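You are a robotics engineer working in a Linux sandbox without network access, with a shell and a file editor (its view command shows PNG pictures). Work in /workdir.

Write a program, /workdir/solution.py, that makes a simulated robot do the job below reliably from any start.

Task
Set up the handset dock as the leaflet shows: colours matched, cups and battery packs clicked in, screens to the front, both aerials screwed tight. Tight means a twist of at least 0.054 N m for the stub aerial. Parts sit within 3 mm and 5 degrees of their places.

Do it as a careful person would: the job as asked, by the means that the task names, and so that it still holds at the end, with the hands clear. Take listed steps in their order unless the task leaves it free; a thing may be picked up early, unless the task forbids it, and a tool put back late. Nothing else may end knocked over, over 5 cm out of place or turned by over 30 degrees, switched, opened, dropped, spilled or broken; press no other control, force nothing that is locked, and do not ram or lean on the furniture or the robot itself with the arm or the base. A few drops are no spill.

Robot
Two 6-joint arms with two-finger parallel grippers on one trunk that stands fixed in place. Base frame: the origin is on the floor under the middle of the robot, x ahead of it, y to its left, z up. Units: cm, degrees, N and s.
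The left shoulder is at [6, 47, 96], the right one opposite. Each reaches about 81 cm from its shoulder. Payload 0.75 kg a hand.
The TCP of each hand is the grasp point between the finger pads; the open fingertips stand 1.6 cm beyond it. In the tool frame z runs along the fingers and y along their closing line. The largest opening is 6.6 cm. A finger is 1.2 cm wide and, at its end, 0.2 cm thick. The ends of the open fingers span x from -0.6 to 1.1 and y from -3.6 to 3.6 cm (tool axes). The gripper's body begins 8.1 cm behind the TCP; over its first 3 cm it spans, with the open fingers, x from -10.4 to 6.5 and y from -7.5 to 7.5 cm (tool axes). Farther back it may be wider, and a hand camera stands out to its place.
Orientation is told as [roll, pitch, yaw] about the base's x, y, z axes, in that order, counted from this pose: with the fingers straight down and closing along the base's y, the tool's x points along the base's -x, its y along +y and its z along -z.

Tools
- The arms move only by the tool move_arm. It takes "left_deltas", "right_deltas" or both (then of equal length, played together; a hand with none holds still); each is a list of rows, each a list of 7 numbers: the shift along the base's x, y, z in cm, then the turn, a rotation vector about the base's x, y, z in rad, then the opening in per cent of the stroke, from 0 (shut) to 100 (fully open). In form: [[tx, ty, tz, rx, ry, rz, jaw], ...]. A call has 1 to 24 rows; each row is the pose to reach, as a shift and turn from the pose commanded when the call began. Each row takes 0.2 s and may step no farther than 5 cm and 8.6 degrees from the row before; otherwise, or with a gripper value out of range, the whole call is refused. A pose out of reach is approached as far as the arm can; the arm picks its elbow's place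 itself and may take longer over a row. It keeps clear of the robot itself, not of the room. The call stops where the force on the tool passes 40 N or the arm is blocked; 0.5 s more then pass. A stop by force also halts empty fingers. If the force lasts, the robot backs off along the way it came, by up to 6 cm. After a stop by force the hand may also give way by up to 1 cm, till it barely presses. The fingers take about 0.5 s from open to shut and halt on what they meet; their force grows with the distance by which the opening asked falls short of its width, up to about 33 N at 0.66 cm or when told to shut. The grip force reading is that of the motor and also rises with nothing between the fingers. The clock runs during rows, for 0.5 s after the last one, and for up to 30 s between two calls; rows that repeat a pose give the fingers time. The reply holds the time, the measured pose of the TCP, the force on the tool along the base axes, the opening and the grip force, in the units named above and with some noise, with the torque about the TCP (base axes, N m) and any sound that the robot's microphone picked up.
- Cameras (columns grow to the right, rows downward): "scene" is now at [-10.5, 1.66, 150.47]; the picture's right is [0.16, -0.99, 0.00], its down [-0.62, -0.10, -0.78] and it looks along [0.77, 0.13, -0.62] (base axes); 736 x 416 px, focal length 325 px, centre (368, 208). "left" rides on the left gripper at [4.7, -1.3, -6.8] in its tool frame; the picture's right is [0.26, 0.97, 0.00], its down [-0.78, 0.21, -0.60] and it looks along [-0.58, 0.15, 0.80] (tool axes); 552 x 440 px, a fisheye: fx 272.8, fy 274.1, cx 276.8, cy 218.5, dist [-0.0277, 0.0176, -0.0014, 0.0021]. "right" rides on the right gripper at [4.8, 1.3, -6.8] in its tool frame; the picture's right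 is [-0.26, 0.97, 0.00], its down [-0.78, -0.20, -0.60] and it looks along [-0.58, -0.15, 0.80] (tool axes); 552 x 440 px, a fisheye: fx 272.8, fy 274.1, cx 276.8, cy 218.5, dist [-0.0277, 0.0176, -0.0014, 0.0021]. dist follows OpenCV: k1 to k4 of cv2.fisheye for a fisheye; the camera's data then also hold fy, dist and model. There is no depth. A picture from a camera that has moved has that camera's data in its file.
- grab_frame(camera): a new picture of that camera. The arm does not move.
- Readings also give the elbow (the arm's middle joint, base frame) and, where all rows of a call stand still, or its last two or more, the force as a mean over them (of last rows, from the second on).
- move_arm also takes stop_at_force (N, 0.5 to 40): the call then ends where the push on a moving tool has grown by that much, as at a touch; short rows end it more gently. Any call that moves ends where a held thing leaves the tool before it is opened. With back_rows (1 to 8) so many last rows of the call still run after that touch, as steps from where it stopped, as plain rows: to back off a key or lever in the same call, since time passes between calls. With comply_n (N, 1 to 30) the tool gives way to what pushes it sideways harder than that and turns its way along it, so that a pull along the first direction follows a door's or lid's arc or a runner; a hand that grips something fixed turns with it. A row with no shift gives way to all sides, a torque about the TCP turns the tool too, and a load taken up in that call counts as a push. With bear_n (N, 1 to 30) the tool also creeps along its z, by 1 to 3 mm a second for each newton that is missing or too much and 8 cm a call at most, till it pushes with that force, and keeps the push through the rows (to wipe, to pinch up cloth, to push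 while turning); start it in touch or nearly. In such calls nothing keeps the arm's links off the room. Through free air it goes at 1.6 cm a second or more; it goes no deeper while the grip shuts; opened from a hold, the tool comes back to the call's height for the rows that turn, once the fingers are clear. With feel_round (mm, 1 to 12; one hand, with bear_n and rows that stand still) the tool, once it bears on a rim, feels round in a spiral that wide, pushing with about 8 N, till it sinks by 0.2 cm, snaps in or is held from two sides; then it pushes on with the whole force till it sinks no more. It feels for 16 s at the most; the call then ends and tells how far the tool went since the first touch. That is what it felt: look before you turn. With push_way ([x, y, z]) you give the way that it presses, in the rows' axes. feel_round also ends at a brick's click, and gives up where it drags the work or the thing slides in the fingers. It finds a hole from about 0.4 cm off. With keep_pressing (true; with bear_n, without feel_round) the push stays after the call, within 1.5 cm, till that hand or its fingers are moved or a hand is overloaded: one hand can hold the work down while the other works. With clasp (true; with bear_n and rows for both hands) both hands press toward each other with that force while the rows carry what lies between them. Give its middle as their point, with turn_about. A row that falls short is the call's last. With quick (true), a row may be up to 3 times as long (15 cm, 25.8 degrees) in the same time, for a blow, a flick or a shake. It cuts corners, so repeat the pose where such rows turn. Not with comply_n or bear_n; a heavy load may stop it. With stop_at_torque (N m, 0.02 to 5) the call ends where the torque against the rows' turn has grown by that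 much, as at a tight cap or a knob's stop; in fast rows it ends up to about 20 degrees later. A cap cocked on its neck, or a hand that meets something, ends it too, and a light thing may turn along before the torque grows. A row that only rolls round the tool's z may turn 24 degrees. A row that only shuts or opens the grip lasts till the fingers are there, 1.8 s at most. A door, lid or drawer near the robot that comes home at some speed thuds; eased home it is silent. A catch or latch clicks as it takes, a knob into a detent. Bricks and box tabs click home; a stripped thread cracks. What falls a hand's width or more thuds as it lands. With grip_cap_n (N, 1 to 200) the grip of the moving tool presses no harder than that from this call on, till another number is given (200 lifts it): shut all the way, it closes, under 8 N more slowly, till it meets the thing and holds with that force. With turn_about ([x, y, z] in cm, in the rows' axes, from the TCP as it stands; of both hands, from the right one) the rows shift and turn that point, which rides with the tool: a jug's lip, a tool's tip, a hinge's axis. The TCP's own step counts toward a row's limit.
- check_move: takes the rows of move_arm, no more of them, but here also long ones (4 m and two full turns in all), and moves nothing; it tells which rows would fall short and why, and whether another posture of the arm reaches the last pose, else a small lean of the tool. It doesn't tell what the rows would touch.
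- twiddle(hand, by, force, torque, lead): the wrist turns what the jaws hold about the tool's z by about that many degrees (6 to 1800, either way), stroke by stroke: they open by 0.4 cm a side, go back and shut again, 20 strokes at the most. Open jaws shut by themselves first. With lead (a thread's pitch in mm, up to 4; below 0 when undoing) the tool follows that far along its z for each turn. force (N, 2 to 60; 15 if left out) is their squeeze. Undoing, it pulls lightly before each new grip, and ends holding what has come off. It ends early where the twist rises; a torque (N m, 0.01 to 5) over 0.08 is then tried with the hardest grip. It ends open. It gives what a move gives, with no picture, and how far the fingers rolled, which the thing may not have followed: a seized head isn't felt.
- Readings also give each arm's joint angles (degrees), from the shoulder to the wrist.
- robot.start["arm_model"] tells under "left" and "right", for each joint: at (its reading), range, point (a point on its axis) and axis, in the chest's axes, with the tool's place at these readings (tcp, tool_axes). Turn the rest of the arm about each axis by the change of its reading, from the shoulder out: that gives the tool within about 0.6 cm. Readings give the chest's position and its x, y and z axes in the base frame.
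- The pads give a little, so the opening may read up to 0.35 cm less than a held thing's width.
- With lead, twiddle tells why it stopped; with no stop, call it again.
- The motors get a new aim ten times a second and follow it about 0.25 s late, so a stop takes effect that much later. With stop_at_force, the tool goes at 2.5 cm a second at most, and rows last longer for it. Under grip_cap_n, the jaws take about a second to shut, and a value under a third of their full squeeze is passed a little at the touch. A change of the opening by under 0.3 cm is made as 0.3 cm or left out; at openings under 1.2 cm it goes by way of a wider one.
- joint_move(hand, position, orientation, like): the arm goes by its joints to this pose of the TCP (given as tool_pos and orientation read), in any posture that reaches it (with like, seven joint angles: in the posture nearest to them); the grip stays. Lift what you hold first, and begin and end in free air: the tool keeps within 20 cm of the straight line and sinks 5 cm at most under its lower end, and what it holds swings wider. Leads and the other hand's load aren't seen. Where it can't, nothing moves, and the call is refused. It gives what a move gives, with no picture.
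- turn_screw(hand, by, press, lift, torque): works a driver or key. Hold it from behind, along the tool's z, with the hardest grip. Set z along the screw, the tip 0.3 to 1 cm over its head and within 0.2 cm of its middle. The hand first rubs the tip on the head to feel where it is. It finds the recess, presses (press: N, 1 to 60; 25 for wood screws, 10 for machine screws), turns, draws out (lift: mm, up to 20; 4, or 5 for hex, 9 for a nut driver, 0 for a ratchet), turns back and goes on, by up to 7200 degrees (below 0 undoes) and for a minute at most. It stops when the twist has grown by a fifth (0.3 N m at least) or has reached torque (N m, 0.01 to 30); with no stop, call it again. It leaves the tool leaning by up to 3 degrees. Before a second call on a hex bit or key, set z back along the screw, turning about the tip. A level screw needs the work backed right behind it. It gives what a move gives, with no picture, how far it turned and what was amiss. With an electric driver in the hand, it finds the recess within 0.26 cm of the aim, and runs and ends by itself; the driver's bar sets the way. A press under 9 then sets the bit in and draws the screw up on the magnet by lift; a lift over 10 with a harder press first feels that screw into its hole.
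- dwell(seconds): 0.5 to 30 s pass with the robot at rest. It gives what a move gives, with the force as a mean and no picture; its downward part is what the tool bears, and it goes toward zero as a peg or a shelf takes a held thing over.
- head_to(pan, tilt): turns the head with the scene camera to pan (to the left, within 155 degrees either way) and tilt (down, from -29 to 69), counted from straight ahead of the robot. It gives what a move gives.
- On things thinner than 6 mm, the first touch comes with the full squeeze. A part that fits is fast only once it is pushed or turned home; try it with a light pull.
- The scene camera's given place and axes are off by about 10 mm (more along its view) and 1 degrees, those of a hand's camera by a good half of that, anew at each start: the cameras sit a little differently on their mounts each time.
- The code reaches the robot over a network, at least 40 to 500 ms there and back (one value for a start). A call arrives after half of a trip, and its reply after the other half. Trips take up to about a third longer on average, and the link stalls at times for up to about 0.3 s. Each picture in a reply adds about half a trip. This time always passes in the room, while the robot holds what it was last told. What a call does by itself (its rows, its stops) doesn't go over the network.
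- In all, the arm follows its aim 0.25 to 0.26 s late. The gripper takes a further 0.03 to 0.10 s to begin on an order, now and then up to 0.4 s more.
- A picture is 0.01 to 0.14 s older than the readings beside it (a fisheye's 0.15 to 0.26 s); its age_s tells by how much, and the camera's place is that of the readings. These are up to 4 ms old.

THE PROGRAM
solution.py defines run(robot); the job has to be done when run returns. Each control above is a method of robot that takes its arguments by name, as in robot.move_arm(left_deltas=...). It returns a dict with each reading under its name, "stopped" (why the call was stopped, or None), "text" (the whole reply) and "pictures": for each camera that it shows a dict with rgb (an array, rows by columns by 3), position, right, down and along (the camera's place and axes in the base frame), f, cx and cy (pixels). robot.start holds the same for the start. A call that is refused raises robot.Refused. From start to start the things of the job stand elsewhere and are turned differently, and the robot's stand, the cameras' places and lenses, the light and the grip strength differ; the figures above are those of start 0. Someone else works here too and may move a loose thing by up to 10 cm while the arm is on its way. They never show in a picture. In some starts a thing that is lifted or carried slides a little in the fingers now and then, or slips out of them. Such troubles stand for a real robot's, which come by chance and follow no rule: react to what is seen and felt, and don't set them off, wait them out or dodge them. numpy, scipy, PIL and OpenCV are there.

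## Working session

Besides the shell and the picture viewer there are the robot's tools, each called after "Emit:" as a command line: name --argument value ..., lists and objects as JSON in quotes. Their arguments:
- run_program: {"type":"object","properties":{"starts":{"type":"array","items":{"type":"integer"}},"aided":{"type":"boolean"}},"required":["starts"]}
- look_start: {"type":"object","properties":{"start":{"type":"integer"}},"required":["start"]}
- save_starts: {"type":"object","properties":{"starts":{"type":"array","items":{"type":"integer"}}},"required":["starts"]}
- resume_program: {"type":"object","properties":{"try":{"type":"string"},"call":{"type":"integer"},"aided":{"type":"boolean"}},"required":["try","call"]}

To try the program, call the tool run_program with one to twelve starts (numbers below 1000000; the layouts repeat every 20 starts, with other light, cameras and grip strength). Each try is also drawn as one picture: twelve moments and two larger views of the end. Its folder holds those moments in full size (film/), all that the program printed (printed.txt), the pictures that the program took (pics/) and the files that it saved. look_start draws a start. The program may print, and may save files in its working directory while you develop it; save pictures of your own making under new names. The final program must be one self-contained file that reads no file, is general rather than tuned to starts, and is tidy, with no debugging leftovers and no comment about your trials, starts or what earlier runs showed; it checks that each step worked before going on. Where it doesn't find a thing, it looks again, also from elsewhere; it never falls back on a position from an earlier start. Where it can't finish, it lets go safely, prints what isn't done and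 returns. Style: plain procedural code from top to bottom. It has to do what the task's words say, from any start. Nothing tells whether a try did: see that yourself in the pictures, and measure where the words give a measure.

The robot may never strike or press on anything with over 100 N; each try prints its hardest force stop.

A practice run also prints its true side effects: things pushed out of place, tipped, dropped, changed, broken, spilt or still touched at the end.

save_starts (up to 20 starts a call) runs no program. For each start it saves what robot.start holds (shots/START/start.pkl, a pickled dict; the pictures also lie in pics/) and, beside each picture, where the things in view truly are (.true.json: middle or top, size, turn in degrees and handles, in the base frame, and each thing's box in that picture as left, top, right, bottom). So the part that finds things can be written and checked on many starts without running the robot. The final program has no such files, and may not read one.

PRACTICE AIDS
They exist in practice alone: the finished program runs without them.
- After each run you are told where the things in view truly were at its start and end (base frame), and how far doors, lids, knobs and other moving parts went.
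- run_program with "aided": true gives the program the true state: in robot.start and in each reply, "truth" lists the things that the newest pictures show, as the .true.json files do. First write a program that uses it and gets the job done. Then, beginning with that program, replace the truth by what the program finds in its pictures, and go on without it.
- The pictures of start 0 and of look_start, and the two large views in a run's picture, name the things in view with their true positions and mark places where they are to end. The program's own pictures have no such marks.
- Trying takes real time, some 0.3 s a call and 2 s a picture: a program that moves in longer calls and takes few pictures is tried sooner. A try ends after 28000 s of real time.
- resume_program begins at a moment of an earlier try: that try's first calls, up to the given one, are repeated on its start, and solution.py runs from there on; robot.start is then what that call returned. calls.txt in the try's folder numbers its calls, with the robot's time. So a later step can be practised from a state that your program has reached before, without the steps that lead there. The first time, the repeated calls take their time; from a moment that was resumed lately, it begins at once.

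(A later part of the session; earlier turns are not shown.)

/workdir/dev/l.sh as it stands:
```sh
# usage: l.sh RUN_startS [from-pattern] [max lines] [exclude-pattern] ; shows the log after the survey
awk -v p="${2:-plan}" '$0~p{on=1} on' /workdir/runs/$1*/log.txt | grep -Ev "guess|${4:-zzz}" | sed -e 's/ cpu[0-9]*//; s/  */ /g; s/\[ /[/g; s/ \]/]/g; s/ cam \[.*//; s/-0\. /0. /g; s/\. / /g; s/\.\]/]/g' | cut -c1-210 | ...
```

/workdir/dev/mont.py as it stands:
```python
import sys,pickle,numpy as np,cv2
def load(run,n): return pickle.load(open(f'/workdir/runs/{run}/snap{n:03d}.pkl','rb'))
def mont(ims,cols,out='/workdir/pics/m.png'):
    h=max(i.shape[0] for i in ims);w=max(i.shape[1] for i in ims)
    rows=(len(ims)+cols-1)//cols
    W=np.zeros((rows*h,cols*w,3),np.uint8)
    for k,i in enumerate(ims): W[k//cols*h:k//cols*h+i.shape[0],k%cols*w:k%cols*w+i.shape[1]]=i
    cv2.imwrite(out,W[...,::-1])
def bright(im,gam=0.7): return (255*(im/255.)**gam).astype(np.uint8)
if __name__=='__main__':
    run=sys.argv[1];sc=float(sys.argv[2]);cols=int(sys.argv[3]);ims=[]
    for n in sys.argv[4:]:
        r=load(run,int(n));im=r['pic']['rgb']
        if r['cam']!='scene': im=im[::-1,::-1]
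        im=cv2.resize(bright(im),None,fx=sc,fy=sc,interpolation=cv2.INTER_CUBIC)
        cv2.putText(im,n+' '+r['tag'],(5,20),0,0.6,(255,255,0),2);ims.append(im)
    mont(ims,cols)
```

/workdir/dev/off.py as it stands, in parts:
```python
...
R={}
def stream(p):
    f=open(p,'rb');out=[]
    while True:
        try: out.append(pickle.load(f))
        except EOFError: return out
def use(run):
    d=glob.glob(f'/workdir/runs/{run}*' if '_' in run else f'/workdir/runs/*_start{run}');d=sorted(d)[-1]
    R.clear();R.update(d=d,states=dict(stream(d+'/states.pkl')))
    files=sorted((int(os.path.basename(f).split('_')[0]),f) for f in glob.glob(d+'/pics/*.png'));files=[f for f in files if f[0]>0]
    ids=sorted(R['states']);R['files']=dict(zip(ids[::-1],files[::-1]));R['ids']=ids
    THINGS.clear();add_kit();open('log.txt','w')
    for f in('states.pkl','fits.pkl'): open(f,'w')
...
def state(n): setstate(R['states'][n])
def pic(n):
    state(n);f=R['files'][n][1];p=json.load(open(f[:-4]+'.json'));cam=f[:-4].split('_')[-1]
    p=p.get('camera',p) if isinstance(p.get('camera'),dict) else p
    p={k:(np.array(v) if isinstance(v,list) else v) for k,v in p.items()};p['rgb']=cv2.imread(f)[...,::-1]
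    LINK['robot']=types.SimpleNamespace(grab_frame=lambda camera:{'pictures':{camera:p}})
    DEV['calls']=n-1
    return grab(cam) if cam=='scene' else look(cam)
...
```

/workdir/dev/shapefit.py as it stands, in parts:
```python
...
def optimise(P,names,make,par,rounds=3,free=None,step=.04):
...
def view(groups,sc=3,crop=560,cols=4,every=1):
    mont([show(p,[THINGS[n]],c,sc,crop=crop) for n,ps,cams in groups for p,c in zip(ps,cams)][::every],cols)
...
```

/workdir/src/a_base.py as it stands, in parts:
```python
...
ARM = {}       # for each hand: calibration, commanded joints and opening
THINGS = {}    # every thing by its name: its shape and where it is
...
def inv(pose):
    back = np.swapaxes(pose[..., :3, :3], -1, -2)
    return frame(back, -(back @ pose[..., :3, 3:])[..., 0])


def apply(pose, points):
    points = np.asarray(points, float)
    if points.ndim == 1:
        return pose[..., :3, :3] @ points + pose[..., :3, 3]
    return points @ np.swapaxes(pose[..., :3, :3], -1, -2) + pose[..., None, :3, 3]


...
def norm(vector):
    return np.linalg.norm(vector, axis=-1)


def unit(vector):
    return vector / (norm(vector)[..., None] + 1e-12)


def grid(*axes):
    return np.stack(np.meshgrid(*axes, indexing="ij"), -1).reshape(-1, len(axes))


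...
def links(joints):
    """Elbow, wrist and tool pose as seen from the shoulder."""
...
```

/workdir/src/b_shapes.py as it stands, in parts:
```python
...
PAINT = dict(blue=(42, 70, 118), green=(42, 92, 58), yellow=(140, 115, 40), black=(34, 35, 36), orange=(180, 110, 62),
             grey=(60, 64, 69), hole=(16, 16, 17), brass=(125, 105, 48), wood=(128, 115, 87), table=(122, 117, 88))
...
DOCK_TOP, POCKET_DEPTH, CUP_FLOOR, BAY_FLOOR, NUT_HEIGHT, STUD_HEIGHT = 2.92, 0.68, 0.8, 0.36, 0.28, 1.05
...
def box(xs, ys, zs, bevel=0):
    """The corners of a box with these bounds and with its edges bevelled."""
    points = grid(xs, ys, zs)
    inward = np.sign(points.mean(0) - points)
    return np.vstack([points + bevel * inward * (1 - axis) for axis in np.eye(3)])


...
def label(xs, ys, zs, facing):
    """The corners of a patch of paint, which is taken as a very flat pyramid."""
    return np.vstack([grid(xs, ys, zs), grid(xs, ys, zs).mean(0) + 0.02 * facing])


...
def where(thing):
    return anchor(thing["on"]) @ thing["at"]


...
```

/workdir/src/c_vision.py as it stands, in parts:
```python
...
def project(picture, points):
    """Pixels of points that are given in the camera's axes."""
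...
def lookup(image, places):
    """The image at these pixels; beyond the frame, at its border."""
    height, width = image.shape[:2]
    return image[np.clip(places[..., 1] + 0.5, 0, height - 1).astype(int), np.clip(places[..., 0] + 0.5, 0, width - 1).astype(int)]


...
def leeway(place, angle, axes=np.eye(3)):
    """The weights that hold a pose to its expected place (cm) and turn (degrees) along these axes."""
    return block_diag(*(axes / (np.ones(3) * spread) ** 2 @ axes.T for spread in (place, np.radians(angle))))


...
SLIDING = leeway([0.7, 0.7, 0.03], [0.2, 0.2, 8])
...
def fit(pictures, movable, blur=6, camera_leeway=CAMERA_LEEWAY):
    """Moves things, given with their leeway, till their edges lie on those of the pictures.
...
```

View /workdir/pics/m.png

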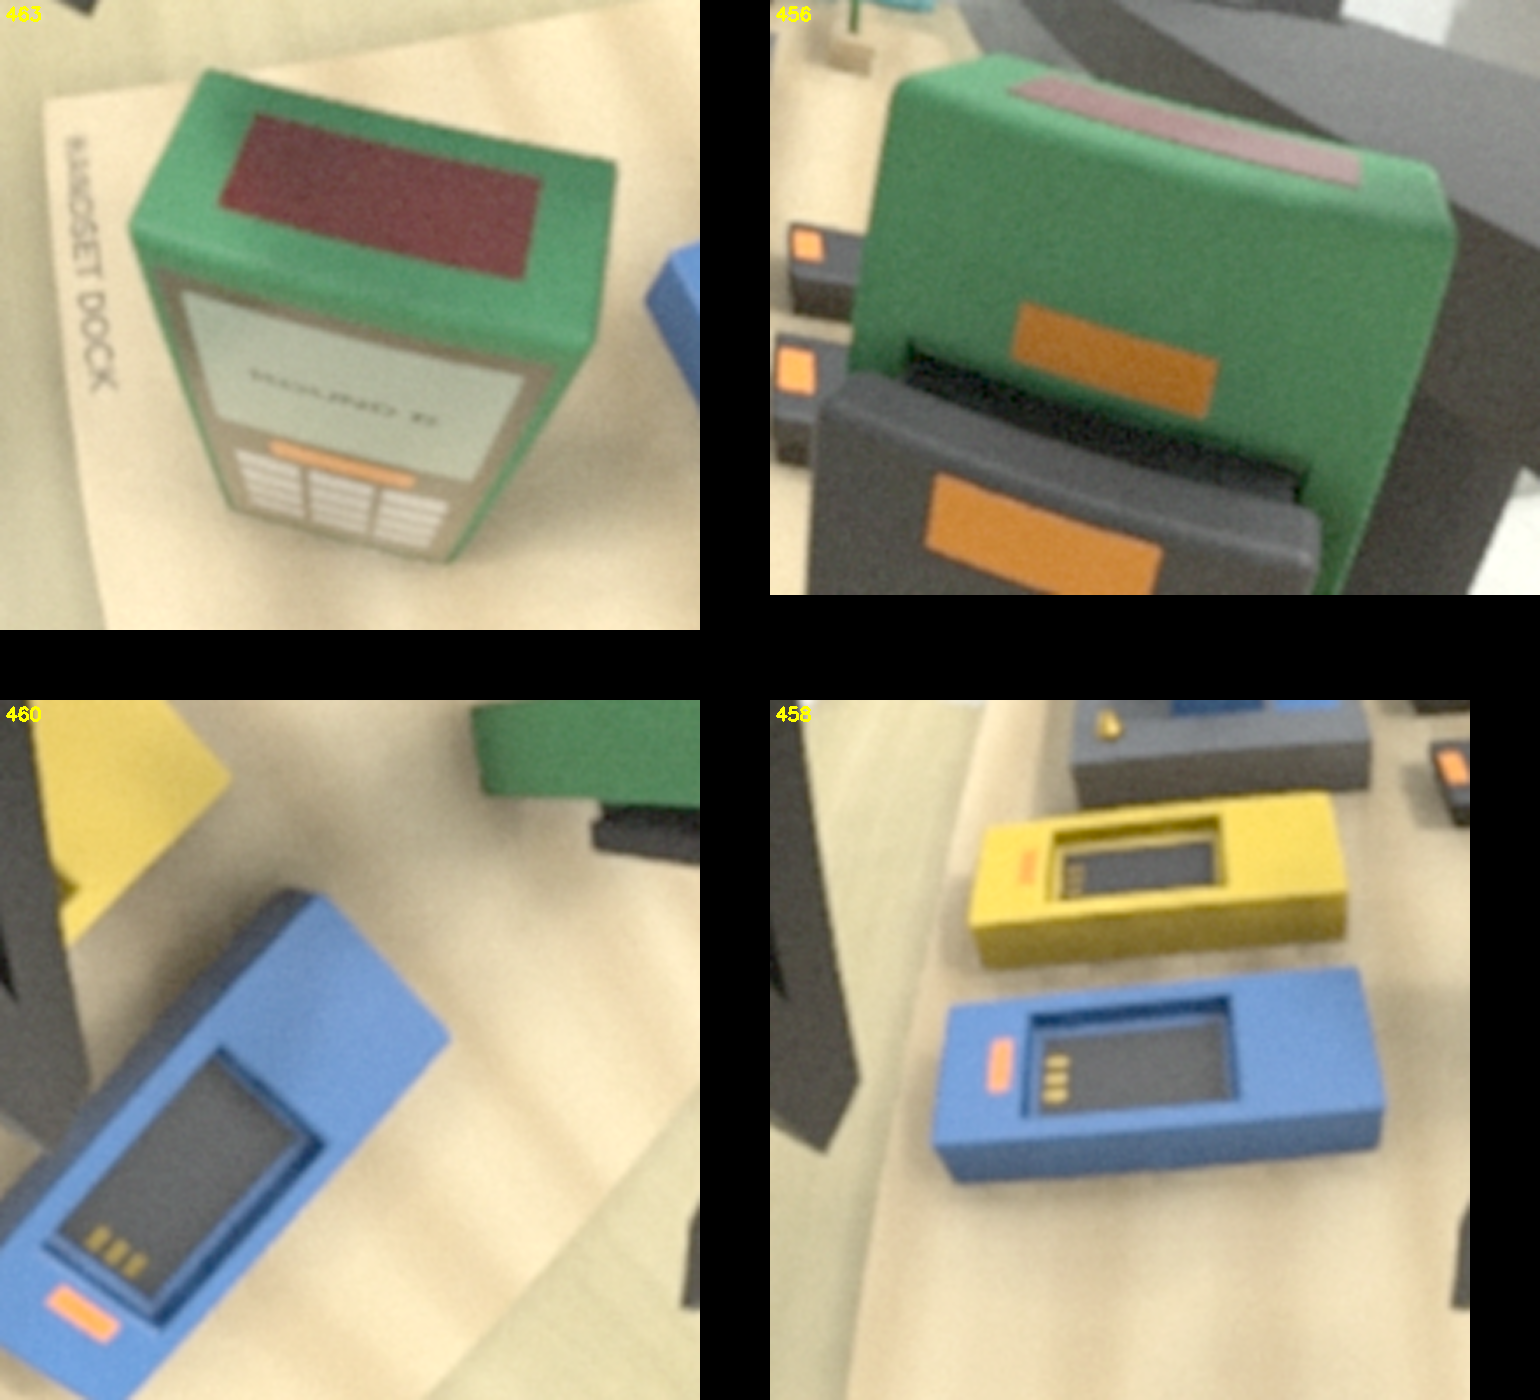

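```bash
cd /workdir; sed -n '1685,1786p' runs/016_start10/log.txt | grep -v "TRUTH\|fit " | sed -e 's/ cpu[0-9]*//; s/  */ /g; s/\[ /[/g; s/ \]/]/g; s/ cam \[.*//; s/-0\. /0. /g; s/\. / /g; s/\.\]/]/g' | cut -c1-150 | grep -v "hardest press of base, trunk or arm so far: 41 N'\]$" | tail -12; cat > /tmp/q.py <<'E'
import sys;sys.path.insert(0,'/workdir/dev')
from off import *
use('016_start10');C=stream(R['d']+'/calls.pkl');state(R['ids'][np.searchsorted(R['ids'],720)])
for c in C:
    if 718<=c['n']<=730:
        e,w,p=links(c['q']+ARM[c['h']]['offset']);b=ARM[c['h']]['base']
        print(c['n'],c['name'],'tool',c['tool'][:3,3],c['tool'][:3,2],'x',c['tool'][:3,0],'wrist',apply(b,w),'elbow',apply(b,e),np.degrees(c['q']).round(),c['F'])
E
python3 /tmp/q.py; ls runs/016_start10/film; grep "plan\|ATTEMPT\|CLICK\|LOST\|snap\|left the" runs/016_start0/log.txt | sed -e 's/ cpu[0-9]*//; s/  */ /g; s/\[ /[/g; s/ \]/]/g; s/-0\. /0. /g; s/\. / /g; s/\.\]/]/g' | cut -c1-130 | head -42
```

```text
[721 1120s] guess blue handset [-3.37 17.73 6.5] [0 0 -1] 0.6 76.38 0.26 0.83
[721 1120s] guess blue handset [-3.36 17.74 6.5] [0 0 -1] 0.6 76.34 0.47 2.56
[721 1120s] guess blue handset [-3.36 17.73 6.5] [0 0 1] 0.6 75.39 0.48 2.6
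[721 1120s] plan blue handset left total 2.69 pick 0.3 place 0.1 to [0 36 1.31] [-1 0 0] grasp [0.02 0 3] dir [-0.07 -1 0] [0 0 -1] [-12 24 115 3 38 1
[723 1132s] !! move_arm None ['the left wrist leant on something, up to 31 N', 'hardest press of base, trunk or arm so far: 31 N']
[725 1134s] !! move_arm None ['the left wrist leant on something, up to 37 N', 'hardest press of base, trunk or arm so far: 37 N']
[726 1135s] !! move_arm stopped in row 3 (left hand): the arm was blocked (hand on something outside); the commanded pose is now the measured one ['th
[737 1162s] guess blue handset [2.07 29.53 6.5] [0 0 1] 0.21 109.02 0.32 -2.56
[737 1162s] guess blue handset [2.07 29.54 6.5] [0 0 -1] 0.3 83.02 0.4 -1.94
[737 1162s] guess blue handset [2.02 29.58 6.5] [0 0 -1] 0.61 102.13 0.56 5.06
[737 1162s] guess blue handset [2.04 29.56 6.5] [0 0 1] 0.61 101.0 0.53 4.45
[737 1162s] plan blue handset left total 4.99 pick 2.16 place 0.21 to [0 36 1.31] [-1 0 0] grasp [0.02 0 3.01] dir [0.81 -0.31 -0.5] [-0.43 -0.25 -0.8
718 move_arm tool [ 0.68 28.56 18.1 ] [-0.16 -0.07 -0.98] x [-0.54 -0.83  0.15] wrist [ 3.91 30.   37.77] elbow [-23.97  37.43  45.97] [-15.  21.  85.  -4.  80. -76.] [-10.1, 2.5, -1.8]
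720 move_arm tool [ 0.58 46.81 13.53] [ 0.17 -0.87 -0.47] x [ 0.83 -0.13  0.54] wrist [-2.8  64.09 22.97] elbow [-22.25  52.43  42.61] [  31.   31.  100.  -53.   83. -104.] [0.5, 1.7, 2.4]
722 move_arm tool [ 0.84 30.14 20.49] [ 0.06 -0.97 -0.22] x [-1.   -0.07  0.06] wrist [-0.27 49.62 24.82] elbow [-22.21  45.3   44.82] [ 11.  25. 107. -72.  85.  33.] [7.6, 2.3, -3.5]
723 move_arm tool [-2.96 18.7  16.78] [-0.07 -1.    0.02] x [ 0.04 -0.02 -1.  ] wrist [-1.62 38.63 16.35] elbow [-17.96  40.03  41.47] [ -5.  35. 113. -88.  88. 144.] [-9.0, 1.0, 18.2]
725 move_arm tool [-2.43 18.78 16.81] [-0.06 -1.    0.03] x [ 0.09 -0.03 -1.  ] wrist [-1.17 38.71 16.27] elbow [-17.74  40.07  41.24] [ -5.  35. 112. -88.  88. 146.] [-9.3, 2.4, 23.9]
726 move_arm tool [-2.44 18.81 17.  ] [-0.06 -1.    0.03] x [ 0.1  -0.04 -0.99] wrist [-1.18 38.74 16.36] elbow [-17.8   40.09  41.3 ] [ -5.  35. 112. -89.  88. 146.] [-1.1, -1.1, 1.8]
727 joint_move tool [-2.37 18.79 16.84] [-0.06 -1.    0.02] x [ 0.1  -0.03 -0.99] wrist [-1.18 38.73 16.38] elbow [-17.81  40.09  41.31] [ -5.  35. 112. -89.  88. 146.] [0.1, 1.3, 2.6]
728 move_arm tool [-1.47 18.63 16.69] [-0.14  0.16 -0.98] x [-0.02  0.99  0.17] wrist [ 1.4  15.34 36.19] elbow [-23.13  30.97  43.52] [-33.  29.  76.   6.  85.  49.] [1.1, 0.9, -4.3]
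730 move_arm tool [-10.07  40.88  36.3 ] [ 0.3  -0.05 -0.95] x [-0.95  0.08 -0.3 ] wrist [-16.07  41.88  55.33] elbow [-45.62  41.66  50.14] [ -0. -22. 103.  -0.  80.  -0.] [6.4, -0.6, 4.7]
00_0s.png
01_54s.png
02_112s.png
03_177s.png
04_277s.png
05_421s.png
06_643s.png
07_843s.png
08_1042s.png
09_1217s.png
10_1496s.png
11_1767s.png
[66 131s] plan green cup right total 3.77 pick 0.55 place 0.02 to [-12.5 -6 2.1] [0 0 1] grasp [0 0.01 1.78] dir [0.03 0.5 -0.87] 
[87 169s] plan green cup left total 1.58 pick 0.06 place 1.37 to [0 1 4.34] [0 0 1] grasp [0 -0.01 1.79] dir [0 -0.71 -0.71] [0 -0
[103 194s] ATTEMPT green cup left 0 [-1 1]
[121 212s] !! move_arm None ['heard: snap']
[121 212s] CLICK
[126 217s] plan blue cup right total 2.3 pick 0.34 place 0.01 to [-12.5 -6 2.1] [0 0 1] grasp [0 0.01 1.78] dir [-0.02 0.26 -0.97]
[148 251s] plan blue cup left total 0.32 pick 0.03 place 0.08 to [-0.02 11.07 4.3] [0 0 1] grasp [0 -0.01 1.78] dir [0 -0.5 -0.87]
[165 279s] ATTEMPT blue cup left 0 [-1 1]
[184 297s] !! move_arm None ['heard: snap']
[184 297s] CLICK
[189 302s] plan yellow cup right total 2.63 pick 0.56 place 0.04 to [-12.5 -6 2.1] [0 0 1] grasp [0 0 1.78] dir [0 0 -1] [0 0 -1] 
[212 336s] plan yellow cup right total 0.39 pick 0.05 place 0.21 to [-0.06 -9.02 4.32] [0 0 1] grasp [0 0.01 1.79] dir [-0.01 0.71
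[226 360s] ATTEMPT yellow cup right 0 [-1 -1]
[244 377s] !! move_arm None ['heard: snap']
[244 377s] CLICK
[249 382s] plan pack 1 left total 0.21 pick 0.0 place 0.0 to [3.39 39.09 2.95] [1 0 -0] grasp [1.58 0 0] dir [0 0 -1] [0 0 -1] [-7
[261 402s] ATTEMPT pack 1 left 0 [1 -1]
[274 416s] ATTEMPT pack 1 left 1 [-1 1]
[295 434s] plan green handset left total 3.4 pick 0.15 place 0.61 to [-12.5 30 6.5] [0 0 1] grasp [-0.02 0 4.99] dir [-0.26 0 -0.9
[380 597s] plan pack 2 left total 0.21 pick 0.0 place 0.0 to [3.35 30.57 2.95] [1 0 -0] grasp [1.58 0 0] dir [0 0 -1] [0 0 -1] [-1
[396 617s] ATTEMPT pack 2 left 0 [1 -1]
[409 630s] ATTEMPT pack 2 left 1 [-1 1]
[429 648s] plan blue handset left total 3.05 pick 0.2 place 0.26 to [-12.5 18 6.5] [0 0 1] grasp [-0.02 0 9] dir [0 0 -1] [-0.5 -0
[455 679s] plan blue handset left total 0.31 pick 0.04 place 0.13 to [-0.11 10.94 9.49] [0 0 1] grasp [0.01 0 6.98] dir [0.25 0.43
[465 702s] plan blue handset left total 0.31 pick 0.04 place 0.13 to [-0.11 10.94 9.49] [0 0 1] grasp [0.01 0 6.98] dir [0.26 0.43
[474 719s] plan blue handset left total 0.31 pick 0.04 place 0.13 to [-0.11 10.94 9.49] [0 0 1] grasp [0.01 0 6.98] dir [0.24 0.44
[486 742s] plan blue handset left total 0.31 pick 0.04 place 0.13 to [-0.11 10.94 9.49] [0 0 1] grasp [0.01 0 6.98] dir [0.26 0.43
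[495 761s] plan blue handset left total 0.31 pick 0.04 place 0.13 to [-0.11 10.94 9.49] [0 0 1] grasp [0.01 0 6.98] dir [0.24 0.44
[504 778s] plan blue handset left total 0.31 pick 0.04 place 0.13 to [-0.11 10.94 9.49] [0 0 1] grasp [0.01 0 6.98] dir [0.22 0.45
[513 795s] plan blue handset left total 0.31 pick 0.04 place 0.13 to [-0.11 10.94 9.49] [0 0 1] grasp [0.01 0 6.98] dir [0.26 0.43
[525 820s] plan blue handset left total 0.31 pick 0.04 place 0.13 to [-0.11 10.94 9.49] [0 0 1] grasp [0.01 0 6.98] dir [0.25 0.43
[561 897s] plan blue handset left total 0.31 pick 0.03 place 0.13 to [-0.11 10.94 9.49] [0 0 1] grasp [0.01 0 6.98] dir [0.26 0.43
[574 930s] plan blue handset left total 2.22 pick 0.06 place 0.06 to [-12.5 24 1.31] [-1 0 0] grasp [0.01 0 7.01] dir [-0.02 -0.71
[579 941s] plan blue handset left total 4.02 pick 0.06 place 0.06 to [-12.5 24 1.31] [1 0 0] grasp [-0.01 0 7.01] dir [-0.36 -0.61
[589 954s] plan pack 3 left total 0.23 pick 0.01 place 0.02 to [3.42 21.99 2.95] [1 0 -0] grasp [1.58 0 -0.01] dir [0.26 0.02 -0.9
[601 971s] ATTEMPT pack 3 left 0 [1 -1]
[622 990s] plan yellow handset left total 4.04 pick 0.33 place 1.01 to [-12.5 -6 6.5] [0 0 1] grasp [-0.02 0 7] dir [0 0 -1] [0 -1
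[634 1007s] plan yellow handset left total 4.03 pick 0.32 place 1.01 to [-12.5 -6 6.5] [0 0 1] grasp [-0.02 0 7] dir [0 0 -1] [0 -
[646 1027s] plan yellow handset left total 4.0 pick 0.29 place 1.01 to [-12.5 -6 6.5] [0 0 1] grasp [-0.02 0 7] dir [0 0 -1] [0 -1
[703 1131s] plan yellow handset right total 0.33 pick 0.03 place 0.16 to [-0.14 -9.06 9.48] [0 0 1] grasp [0.01 0 6.98] dir [0 0.5
[708 1144s] plan yellow handset left total 3.9 pick 1.2 place 0.09 to [-12.5 -6 6.5] [0 0 1] grasp [-0.02 0 6.99] dir [0.5 0 -0.87
```

```bash
cd /workdir; sh dev/l.sh 016_start0 "plan green handset" 16; echo ...; sh dev/l.sh 016_start0 "plan yellow handset" 30 "xx" | cut -c1-150; echo; sh dev/l.sh 016_start0 "plan pack 1" 44 "TRUTH" | cut -c1-150
```

```text
[295 434s] plan green handset left total 3.4 pick 0.15 place 0.61 to [-12.5 30 6.5] [0 0 1] grasp [-0.02 0 4.99] dir [-0.26 0 -0.97] [0 -0.97 -0.26] [6 43 113 -78 76 154]
[297 437s] fit 107 [297] | green handset 0.98 186 [0.09 0.04 -0.02] [0 0 -0]
[297 437s] TRUTH green handset [2.6 39.1 1.3] mine-true [0.16 0 -0.05] yaw -1.0 tilt 0
[302 441s] fit 108 [302] | green handset 0.98 140 [-0.02 0 -0.03] [0 0.1 0.1]
[302 441s] TRUTH green handset [2.6 39.1 1.3] mine-true [0.14 0 -0.07] yaw -1.0 tilt 0
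[310 454s] fit 109 [310] | green handset 0.97 127 [0.03 -0.06 -0.01] [-0.2 -0.2 0.3]
[310 454s] TRUTH green handset [-12.3 29.9 16.7] mine-true [0.07 0.14 -0.25] yaw 270.0 tilt 90
[316 460s] down [0.01 0.01 -0.02] [0.1 -0.1 -0] F [-6 0 2] M [-0.08, 0.06, -0.13] gap 5.14
[317 461s] down [-0.03 0 -0.21] [-0.2 0 -0.2] F [-3 0 2] M [-0.07, 0.08, -0.04] gap 5.14
[322 466s] fit 110 [322] | green handset 0.41 88 [0.19 0 -0] [0 0 0.2]
[322 466s] TRUTH green handset [-12.3 29.8 6.5] mine-true [0.03 0.2 -0] yaw -90.0 tilt 90
[322 466s] fit 111 [322] | green handset 0.11 117 [0.39 -0.01 0] [0 0 0.1]
[322 466s] TRUTH green handset [-12.3 29.8 6.5] mine-true [-0.76 -7.75 0] yaw -90.0 tilt 90
[322 466s] fit 112 [322] | green handset 0.19 100 [0.38 -0.04 0] [0 0 0.3]
[322 466s] TRUTH green handset [-12.3 29.8 6.5] mine-true [-0.77 -7.78 0] yaw -90.0 tilt 90
[322 466s] fit 113 [322] | green handset 0.35 121 [0.4 -0.01 0] [0 0 0.1]
...
[622 990s] plan yellow handset left total 4.04 pick 0.33 place 1.01 to [-12.5 -6 6.5] [0 0 1] grasp [-0.02 0 7] dir [0 0 -1] [0 -1 -0] [-40 60 80 -123
[624 993s] fit 458 [624] | yellow handset 0.78 174 [0.17 -0.02 -0] [0 0.1 -0.2]
[624 993s] TRUTH yellow handset [2.3 22.2 1.3] mine-true [0.1 -0.06 -0.02] yaw 1.0 tilt 0
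[628 997s] fit 459 [628] | yellow handset 0.55 120 [-0.04 0.1 -0] [0 0 0.1]
[628 997s] TRUTH yellow handset [2.3 22.2 1.3] mine-true [0.06 0.04 -0.02] yaw 1.0 tilt 0
[628 997s] fit 460 [628] | yellow handset 0.54 125 [0.16 -0.25 -0] [0 0 0.2]
[628 997s] TRUTH yellow handset [2.3 22.2 1.3] mine-true [0.06 0.05 0.01] yaw 1.0 tilt 0
[628 997s] fit 461 [628] | yellow handset 0.55 120 [0.16 -0.25 -0] [0 0 0.2]
[628 997s] TRUTH yellow handset [2.3 22.2 1.3] mine-true [0.06 0.05 0.01] yaw 1.0 tilt 0
[628 997s] fit 462 [628] | yellow handset 0.42 157 [0.17 -0.25 -0] [0 0 0.2]
[628 997s] TRUTH yellow handset [2.3 22.2 1.3] mine-true [0.07 0.05 0.01] yaw 1.0 tilt 0
[628 997s] fit 463 [628] | yellow handset 0.43 156 [0.17 -0.25 -0] [0 0 0.2]
[628 997s] TRUTH yellow handset [2.3 22.2 1.3] mine-true [0.07 0.05 0.01] yaw 1.0 tilt 0
[628 997s] fit 464 [628] | yellow handset 0.50 72 [-0.14 -0.29 -0] [0 0 -0.1]
[628 997s] TRUTH yellow handset [2.3 22.2 1.3] mine-true [-4.65 -0.08 0.01] yaw 1.0 tilt 0
[628 997s] fit 465 [628] | yellow handset 0.51 69 [-0.15 -0.29 -0] [0 0 -0.1]
[628 997s] TRUTH yellow handset [2.3 22.2 1.3] mine-true [-4.66 -0.08 0.01] yaw 1.0 tilt 0
[628 997s] fit 466 [628] | yellow handset 0.36 104 [0.04 -0.28 0] [0 0 -0.1]
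[628 997s] TRUTH yellow handset [2.3 22.2 1.3] mine-true [-4.48 -0.07 0.01] yaw 1.0 tilt 0
[628 997s] fit 467 [628] | yellow handset 0.36 106 [0.09 -0.28 0] [0 0 -0.1]
[628 997s] TRUTH yellow handset [2.3 22.2 1.3] mine-true [-4.42 -0.07 0.01] yaw 1.0 tilt 0
[628 997s] fit 468 [628] | yellow handset 0.51 62 [0.05 -0.16 0] [0 0 -1.8]
[628 997s] TRUTH yellow handset [2.3 22.2 1.3] mine-true [-9.08 -0.15 0.01] yaw 1.0 tilt 0
[628 997s] fit 469 [628] | yellow handset 0.56 54 [0.06 -0.16 0] [0 0 -1.9]
[628 997s] TRUTH yellow handset [2.3 22.2 1.3] mine-true [-9.07 -0.15 0.01] yaw 1.0 tilt 0
[628 997s] fit 470 [628] | yellow handset 0.49 64 [0.05 -0.16 0] [0 0 -1.9]
[628 997s] TRUTH yellow handset [2.3 22.2 1.3] mine-true [-9.08 -0.15 0.01] yaw 1.0 tilt 0
[628 997s] fit 471 [628] | yellow handset 0.48 66 [0.05 -0.16 0] [0 0 -1.8]
[628 997s] TRUTH yellow handset [2.3 22.2 1.3] mine-true [-9.08 -0.15 0.01] yaw 1.0 tilt 0
[628 997s] fit 472 [628] | yellow handset 0.08 92 [-0.08 -0.01 -0] [0 0 -2.3]

[249 382s] plan pack 1 left total 0.21 pick 0.0 place 0.0 to [3.39 39.09 2.95] [1 0 -0] grasp [1.58 0 0] dir [0 0 -1] [0 0 -1] [-7 47 66 0 64 -7]
[252 392s] fit 99 [252] | pack 1 0.96 137 [-0.06 0.09 -0.01] [0 0 -0.2]
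[255 394s] fit 100 [255] | pack 1 0.85 138 [-0.04 0 -0.03] [0 0 -0]
[261 402s] fit 101 [261] | pack 1 0.89 107 [0.02 0.02 -0.25] [-0.4 1.6 -0.1] | green handset 0.90 114 [-0.09 -0.09 -0] [0 0 -0.1]
[261 402s] ATTEMPT pack 1 left 0 [1 -1]
[265 406s] fit 102 [265] | pack 1 0.87 107 [0 -0.01 -0] [0 0.2 0] | green handset 0.88 81 [-0.04 0.01 -0.01] [0 0 -0.1]
[266 407s] hover [-0.31 0.35 1.22] [4.9 2.7 0.2] F [2 0 2] gap 4.09
[267 408s] push 1 0.35 0.89 0 0 [-0.31 0.48 0.82] [4.9 2.7 0.1] F [1 0 2] gap 4.09
[268 409s] push 1 0.35 0.64 0 0 [-0.3 0.43 0.57] [4.9 2.7 0.2] F [6 0 6] gap 4.09
[269 410s] push 1 0.35 0.59 2.5 0 [-0.3 0.44 0.56] [4.9 2.7 0.2] F [3 0 8] gap 4.09
[270 411s] push 1 0 0.49 3 0.36 [0.01 0.01 0.45] [5 2.7 -0.1] F [11 -3 1] gap 4.09
[271 412s] push 1 0 0.49 3 0.72 [0.06 -0.08 0.41] [4.8 2.6 -0.2] F [3 -2 5] gap 4.09
[272 413s] push 1 0 0.49 3 1.2 [0.08 -0.32 0.37] [4.2 2.5 -0.4] F [-2 -1 6] gap 4.09
[274 416s] ATTEMPT pack 1 left 1 [-1 1]
[277 418s] fit 103 [277] | pack 1 0.83 116 [-0.11 -0.03 0.05] [-0.8 -0.2 -0.5] | green handset 0.42 81 [0.03 0.36 0] [0 0 0.3]
[279 420s] hover [0.29 -0.41 1.19] [-4.6 -2.8 0] F [-12 2 1] gap 4.09
[280 421s] push 1 0.35 0.89 0 0 [0.21 -0.39 1.04] [-4.7 -2.6 0] F [3 0 2] gap 4.09
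[281 422s] push 1 0.35 0.64 0 0 [0.2 -0.39 1] [-4.7 -2.5 0] F [3 0 4] gap 4.09
[282 423s] push 1 0.35 0.59 2.5 0 [0.46 -0.46 0.5] [-5.1 -3.2 -0.3] F [2 0 3] gap 4.09
[283 424s] push 1 0 0.49 3 0.36 [0.18 -0.29 0.38] [-5.1 -3.3 0.2] F [-8 4 4] gap 4.09
[284 425s] push 1 0 0.49 3 0.72 [0.09 -0.22 0.39] [-5 -3.1 0.4] F [-11 3 4] gap 4.09
[285 426s] push 1 0 0.49 3 1.2 [0.1 0.12 0.39] [-4.6 -3.2 0.3] F [-11 4 4] gap 4.09
[286 427s] push 0.5 0 0.44 3.5 0.8999999999999999 [-0.13 0.39 0.43] [-2 -1 -0.2] F [13 -2 -0] gap 4.09
[287 428s] push 0 0 0.44 3.5 0.8999999999999999 [-0.1 0.38 0.51] [-0.1 0.2 -0.3] F [12 -1 0] gap 4.09
[288 429s] push 0 0 0.26 4 0 [-0.12 0.36 0.48] [-0.1 0.3 -0.3] F [3 -2 8] gap 4.09
[290 429s] fit 104 [290] | pack 1 0.84 116 [-0.05 0.03 0.09] [-0.2 0 0] | green handset 0.97 94 [0.12 -0.28 -0.01] [0 0 0.3]
[290 429s] END [0.05 0.05 0.58] [0.2 0.3 -0.5] F [3 -2 8] gap 4.09
[295 434s] fit 105 [295] | green handset 0.97 186 [-0.03 -0.05 -0.01] [0 0 0.1]
[295 434s] fit 106 [295] | pack 1 0.60 138 [0.01 -0.03 0.06] [0.2 -0.2 -0.1]
[295 434s] LEFT [-0.01 0.03 0.46] [-0.2 0.2 -0.1] F [0 0 -5] gap 6.59
[295 434s] plan green handset left total 3.4 pick 0.15 place 0.61 to [-12.5 30 6.5] [0 0 1] grasp [-0.02 0 4.99] dir [-0.26 0 -0.97] [0 -0.97 -0.26] [
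[297 437s] fit 107 [297] | green handset 0.98 186 [0.09 0.04 -0.02] [0 0 -0]
[302 441s] fit 108 [302] | green handset 0.98 140 [-0.02 0 -0.03] [0 0.1 0.1]
[310 454s] fit 109 [310] | green handset 0.97 127 [0.03 -0.06 -0.01] [-0.2 -0.2 0.3]
[316 460s] down [0.01 0.01 -0.02] [0.1 -0.1 -0] F [-6 0 2] M [-0.08, 0.06, -0.13] gap 5.14
[317 461s] down [-0.03 0 -0.21] [-0.2 0 -0.2] F [-3 0 2] M [-0.07, 0.08, -0.04] gap 5.14
[322 466s] fit 110 [322] | green handset 0.41 88 [0.19 0 -0] [0 0 0.2]
[322 466s] fit 111 [322] | green handset 0.11 117 [0.39 -0.01 0] [0 0 0.1]
[322 466s] fit 112 [322] | green handset 0.19 100 [0.38 -0.04 0] [0 0 0.3]
[322 466s] fit 113 [322] | green handset 0.35 121 [0.4 -0.01 0] [0 0 0.1]
[322 466s] fit 114 [322] | green handset 0.33 120 [0.39 -0.04 0] [0 0 0.3]
[322 466s] fit 115 [322] | green handset 0.12 104 [-0.05 0 -0] [0 0 0.3]
[322 466s] fit 116 [322] | green handset 0.20 104 [-0.05 0 -0] [0 0 0.3]
[322 466s] fit 117 [322] | green handset 0.42 102 [-0.04 0.11 -0] [0 0 -0]
```

```bash
cd /workdir; cat dev/tru.py | head -30; cat > /tmp/q.py <<'E'
import sys;sys.path.insert(0,'/workdir/dev')
from shapefit import *
use('016_start10');ids=[i for i in R['ids'] if 456<=i<=607]
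state(469);h=THINGS['green handset'];print(where(h));pose=where(h)
out=[]
for i in ids:
    p=pic(i);c=apply(inv(p['pose']),apply(pose,h['middle']));px=project(p,c)
    if lookup(p['hidden'],px)==0 and c[2]>0 and norm(c)<36: out.append((i,round(norm(c)),unit(apply(inv(pose),p['pose'][:3,3])-h['middle']).round(1).tolist()))
print(out)
E
python3 /tmp/q.py
```

```text
from off import *
def truth_of(start):
    T=[]
    for c in('scene','left','right'):
        for t in json.load(open(f'/workdir/shots/{start%20}/pics/000_{c}.true.json'))['things']:
            if not any(t['centre']==u['centre'] for u in T): T.append(t)
    d=[t for t in T if t['name']=='charging dock'][0]['centre'];out={};k={'pack':0,'aerial':0}
    LIE=frame(np.array([[0,0,1.],[0,-1,0],[1,0,0]]))
    for t in T:
        kind=t['name'].split()[-1];n=t['name']
        if kind in k: k[kind]+=1;n=f'{kind} {k[kind]}'
        if n not in THINGS: continue
        th=THINGS[n];c=np.array(t['centre'])-[d[0],d[1],75.6]
        if False: pass
        out[n]=shift(*c)@turn(Z,t['yaw']+90)@(LIE if kind in('handset','pack') else np.eye(4))@shift(*-th['middle'])
    return out
def final_pics(start):
    use(str(start));last=R['states'][R['ids'][-1]];ps=[]
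    for i in R['ids'][1:-1]:
        R['states'][i]['ARM']=last['ARM'];ps.append(pic(i))
    return ps
def place_truth(start):
    for n,T in truth_of(start).items(): THINGS[n].update(on=None,at=T)Traceback (most recent call last):
  File "/tmp/q.py", line 4, in <module>
    state(469);h=THINGS['green handset'];print(where(h));pose=where(h)
                                               ~~~~~^^^
  File "/workdir/solution.py", line 384, in where
    return anchor(thing["on"]) @ thing["at"]
           ~~~~~~~~~~~~~~~~~~~~^~~~~~~~~~~~~
ValueError: matmul: Input operand 1 does not have enough dimensions (has 0, gufunc core with signature (n?,k),(k,m?)->(n?,m?) requires 1)
```

```bash
cd /workdir; cat > /tmp/q.py <<'E'
import sys;sys.path.insert(0,'/workdir/dev')
from shapefit import *
use('016_start10');ids=[i for i in R['ids'] if 456<=i<=607]
state(463);h=THINGS['green handset'];print(where(h));pose=where(h)
out=[]
for i in ids:
    p=pic(i);c=apply(inv(p['pose']),apply(pose,h['middle']));px=project(p,c)
    if lookup(p['hidden'],px)==0 and c[2]>0 and norm(c)<36: out.append((i,round(norm(c)),unit(apply(inv(pose),p['pose'][:3,3])-h['middle']).round(1).tolist()))
print(out)
E
python3 /tmp/q.py
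```

```text
[[  0.52  -0.85   0.   -12.43]
 [  0.85   0.52   0.    30.19]
 [ -0.     0.     1.    -0.  ]
 [  0.     0.     0.     1.  ]]
[(460, 23, [-0.1, -0.7, 0.7]), (463, 16, [-0.4, -0.1, 0.9]), (467, 19, [-0.2, -0.2, 1.0]), (469, 24, [0.8, 0.2, 0.5]), (473, 18, [0.1, 0.1, 1.0]), (479, 10, [0.2, 0.1, 1.0]), (483, 20, [0.1, -0.0, 1.0]), (485, 26, [0.9, 0.3, 0.2]), (488, 17, [-0.4, -0.1, 0.9]), (492, 22, [-0.5, -0.1, 0.9]), (494, 21, [0.7, -0.2, 0.7]), (496, 24, [-0.5, -0.7, 0.6]), (498, 17, [-0.4, -0.1, 0.9]), (502, 20, [-0.4, -0.2, 0.9]), (504, 23, [0.8, 0.2, 0.6]), (506, 21, [0.3, -0.8, 0.6]), (516, 22, [-0.4, 0.3, 0.9]), (518, 27, [0.7, 0.4, 0.6]), (542, 24, [-0.6, 0.2, 0.8]), (544, 24, [0.6, 0.1, 0.8]), (555, 31, [-0.6, -0.6, 0.5]), (557, 31, [0.5, -0.4, 0.7]), (559, 17, [-0.4, -0.1, 0.9]), (563, 20, [-0.0, -0.1, 1.0]), (565, 22, [0.8, -0.2, 0.5]), (568, 17, [-0.4, -0.1, 0.9]), (572, 19, [-0.1, -0.1, 1.0]), (574, 25, [0.9, -0.2, 0.5]), (576, 17, [-0.4, -0.1, 0.9]), (580, 21, [-0.3, -0.1, 0.9]), (582, 22, [0.8, -0.4, 0.4]), (585, 22, [0.6, 0.6, 0.6]), (588, 16, [-0.4, -0.1, 0.9]), (592, 20, [-0.3, -0.1, 0.9]), (594, 22, [0.8, 0.1, 0.6]), (596, 21, [0.0, -0.8, 0.6]), (598, 17, [-0.4, -0.1, 0.9]), (602, 20, [-0.4, -0.1, 0.9]), (604, 21, [0.7, -0.4, 0.6]), (607, 28, [0.5, 0.7, 0.5])]
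```

```bash
cd /workdir; cat > /tmp/q.py <<'E'
import sys;sys.path.insert(0,'/workdir/dev')
from shapefit import *
use('016_start10');ids=[460,463,469,485,496,506,516,542,555,565,585,596]
ps=[pic(i) for i in ids];state(463);h=THINGS['green handset']
cams=fit(ps,[(h,SLIDING)],4,leeway(.08,.2));pose=where(h);print(pose,h['support'])
def rect(p,cam,o,u,v,w,hh,s=50):
    g=grid(np.arange(0,hh,1/s),np.arange(0,w,1/s));pts=o+np.outer(g[:,1],u)+np.outer(g[:,0],v)
    px=project(p,apply(inv(cam)@pose,pts)).reshape(int(round(hh*s)),-1,2).astype(np.float32)
    im=cv2.remap(np.ascontiguousarray(p['rgb']),px,None,cv2.INTER_CUBIC);raw=im.copy();im=(255*(im/255.)**.7).astype(np.uint8)
    im[::s,::4]=255;im[::4,::s]=255;return im,raw
ims=[]
for k in (1,4,7,8):
    a,raw=rect(ps[k],cams[k],np.array([-1.3,3,14]),-Y,-Z,6,15);b,r2=rect(ps[k],cams[k],np.array([2,3,13]),-Y,-X,6,4)
    print(ids[k],'panel',raw[380,60],raw[670,150],'screen',raw[160,150],'green',r2[100,40],'window',r2[100,150])
    ims.append(np.vstack([b,a]))
mont(ims,4)
E
python3 /tmp/q.py
```

```text
[[  0.5   -0.87  -0.   -12.46]
 [  0.87   0.5    0.    30.07]
 [ -0.    -0.     1.    -0.06]
 [  0.     0.     0.     1.  ]] 0.682269844532007
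463 panel [71 63 45] [62 57 39] screen [81 83 66] green [32 69 40] window [38 17 17]
496 panel [43 41 37] [29 31 17] screen [65 75 63] green [74 93 65] window [88 62 59]
542 panel [30 26 18] [32 34 19] screen [61 69 57] green [31 74 44] window [55 24 23]
555 panel [36 36 32] [25 25 14] screen [60 71 58] green [83 96 66] window [88 67 64]
```

View /workdir/pics/m.png

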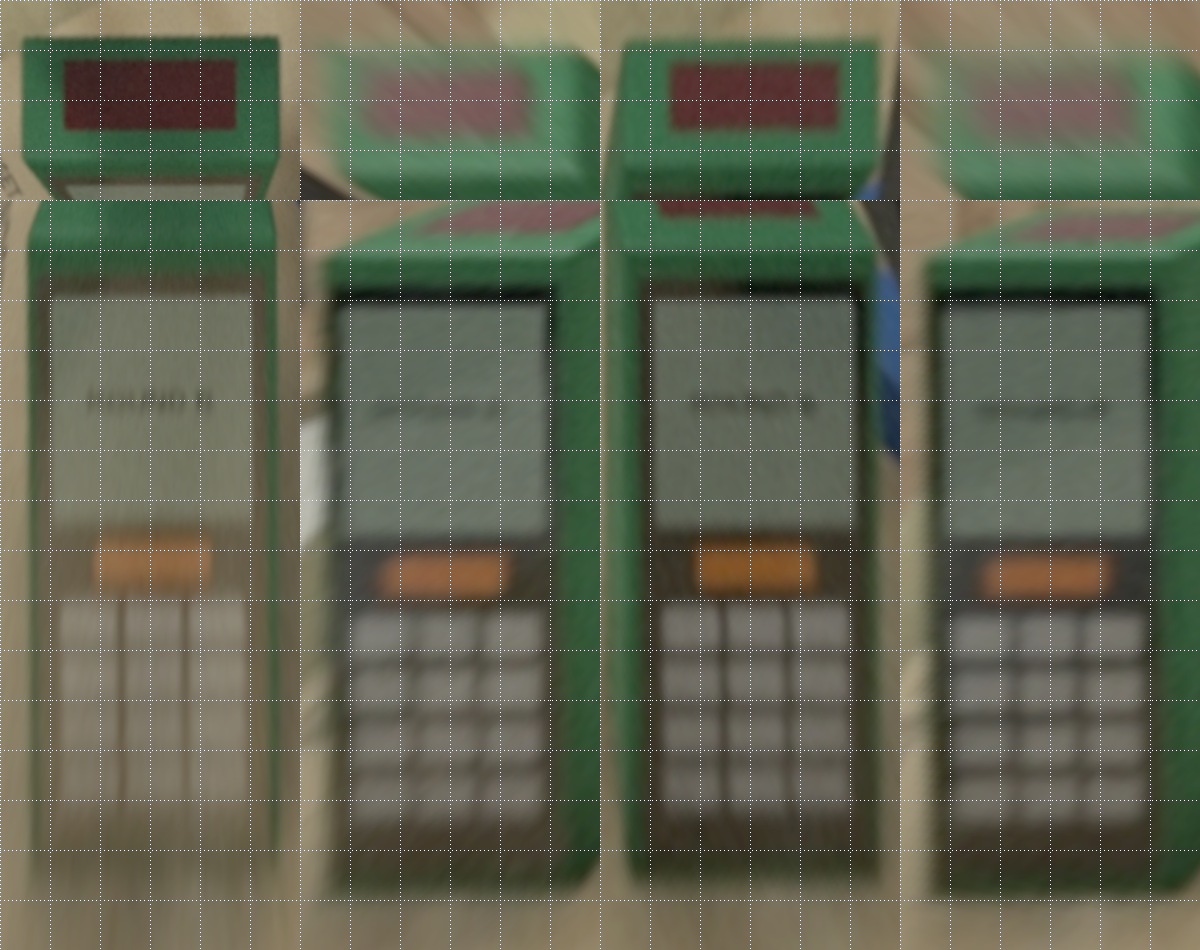

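```bash
cd /workdir; cat > /tmp/q.py <<'E'
import sys;sys.path.insert(0,'/workdir/dev')
from shapefit import *
S.PAINT.update(screen=(85,95,80),window=(70,32,32),panel=(40,38,32))
def make(colour,front,back,hw,btop,bbot,bside,bfront,pw,p0,p1,sw,s0,s1,ww,w0,w1,top):
    solids = [box((-front, back), (-hw, hw), (0, 4.09), bbot), box((-front, back), (-hw, hw), (10.33, top), btop)]
    solids += [box((-front, back), (side * hw, side * 1.89), (0.3, 12.7), bside) for side in (-1, 1)]
    solids += [box((-front, BAY_FLOOR), (-hw, hw), (0.3, 12.7), bfront)]
    return [(points, colour) for points in solids] + [(label([BAY_FLOOR], (-1.59, 1.59), (4.39, 10), X), "black"),
            (label([back], (-0.91, 0.91), (10.72, 11.35), X), "orange"), (label([-front], (-pw, pw), (p0, p1), -X), "panel"),
            (label([-front-.02], (-sw, sw), (s0, s1), -X), "screen"), (label((-w0, w1), (-ww, ww), [top], Z), "window")]
use('016_start10');ids=[460,463,469,485,496,506,516,542,555,565,585,596,473,479,492]
ps=[pic(i) for i in ids];state(463)
par=dict(front=1.3,back=1.3,hw=2.6,btop=.15,bbot=.15,bside=.08,bfront=.12,pw=2.3,p0=.6,p1=12.4,sw=2.,s0=7.3,s1=12.,ww=1.7,w0=.7,w1=.7,top=13.)
g=optimise({'a':ps},[('green handset','a',A)],make,par,3,[k for k in par if k!='back'])
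print(where(THINGS['green handset']))
view(g,2.5,420,4,2)
E
python3 /tmp/q.py
```

```text
round 0 0.299 [np.float64(0.65)]
round 1 0.332 [np.float64(0.69)]
round 2 0.337 [np.float64(0.7)]
   front 1.287 (38)   hw 2.563 (40)   btop 0.174 (9)   bbot 0.179 (3)   bside 0.127 (18)   bfront 0.143 (19)   pw 2.35 (7)   p0 0.726 (2)   p1 12.323 (2)   sw 2.024 (6)   s0 7.372 (1)   s1 11.984 (3)   ww 1.678 (5)   w0 0.675 (6)   w1 0.677 (4)   top 13.012 (13)
[[  0.5   -0.87  -0.01 -12.39]
 [  0.87   0.5    0.    30.01]
 [ -0.    -0.01   1.    -0.12]
 [  0.     0.     0.     1.  ]]
```

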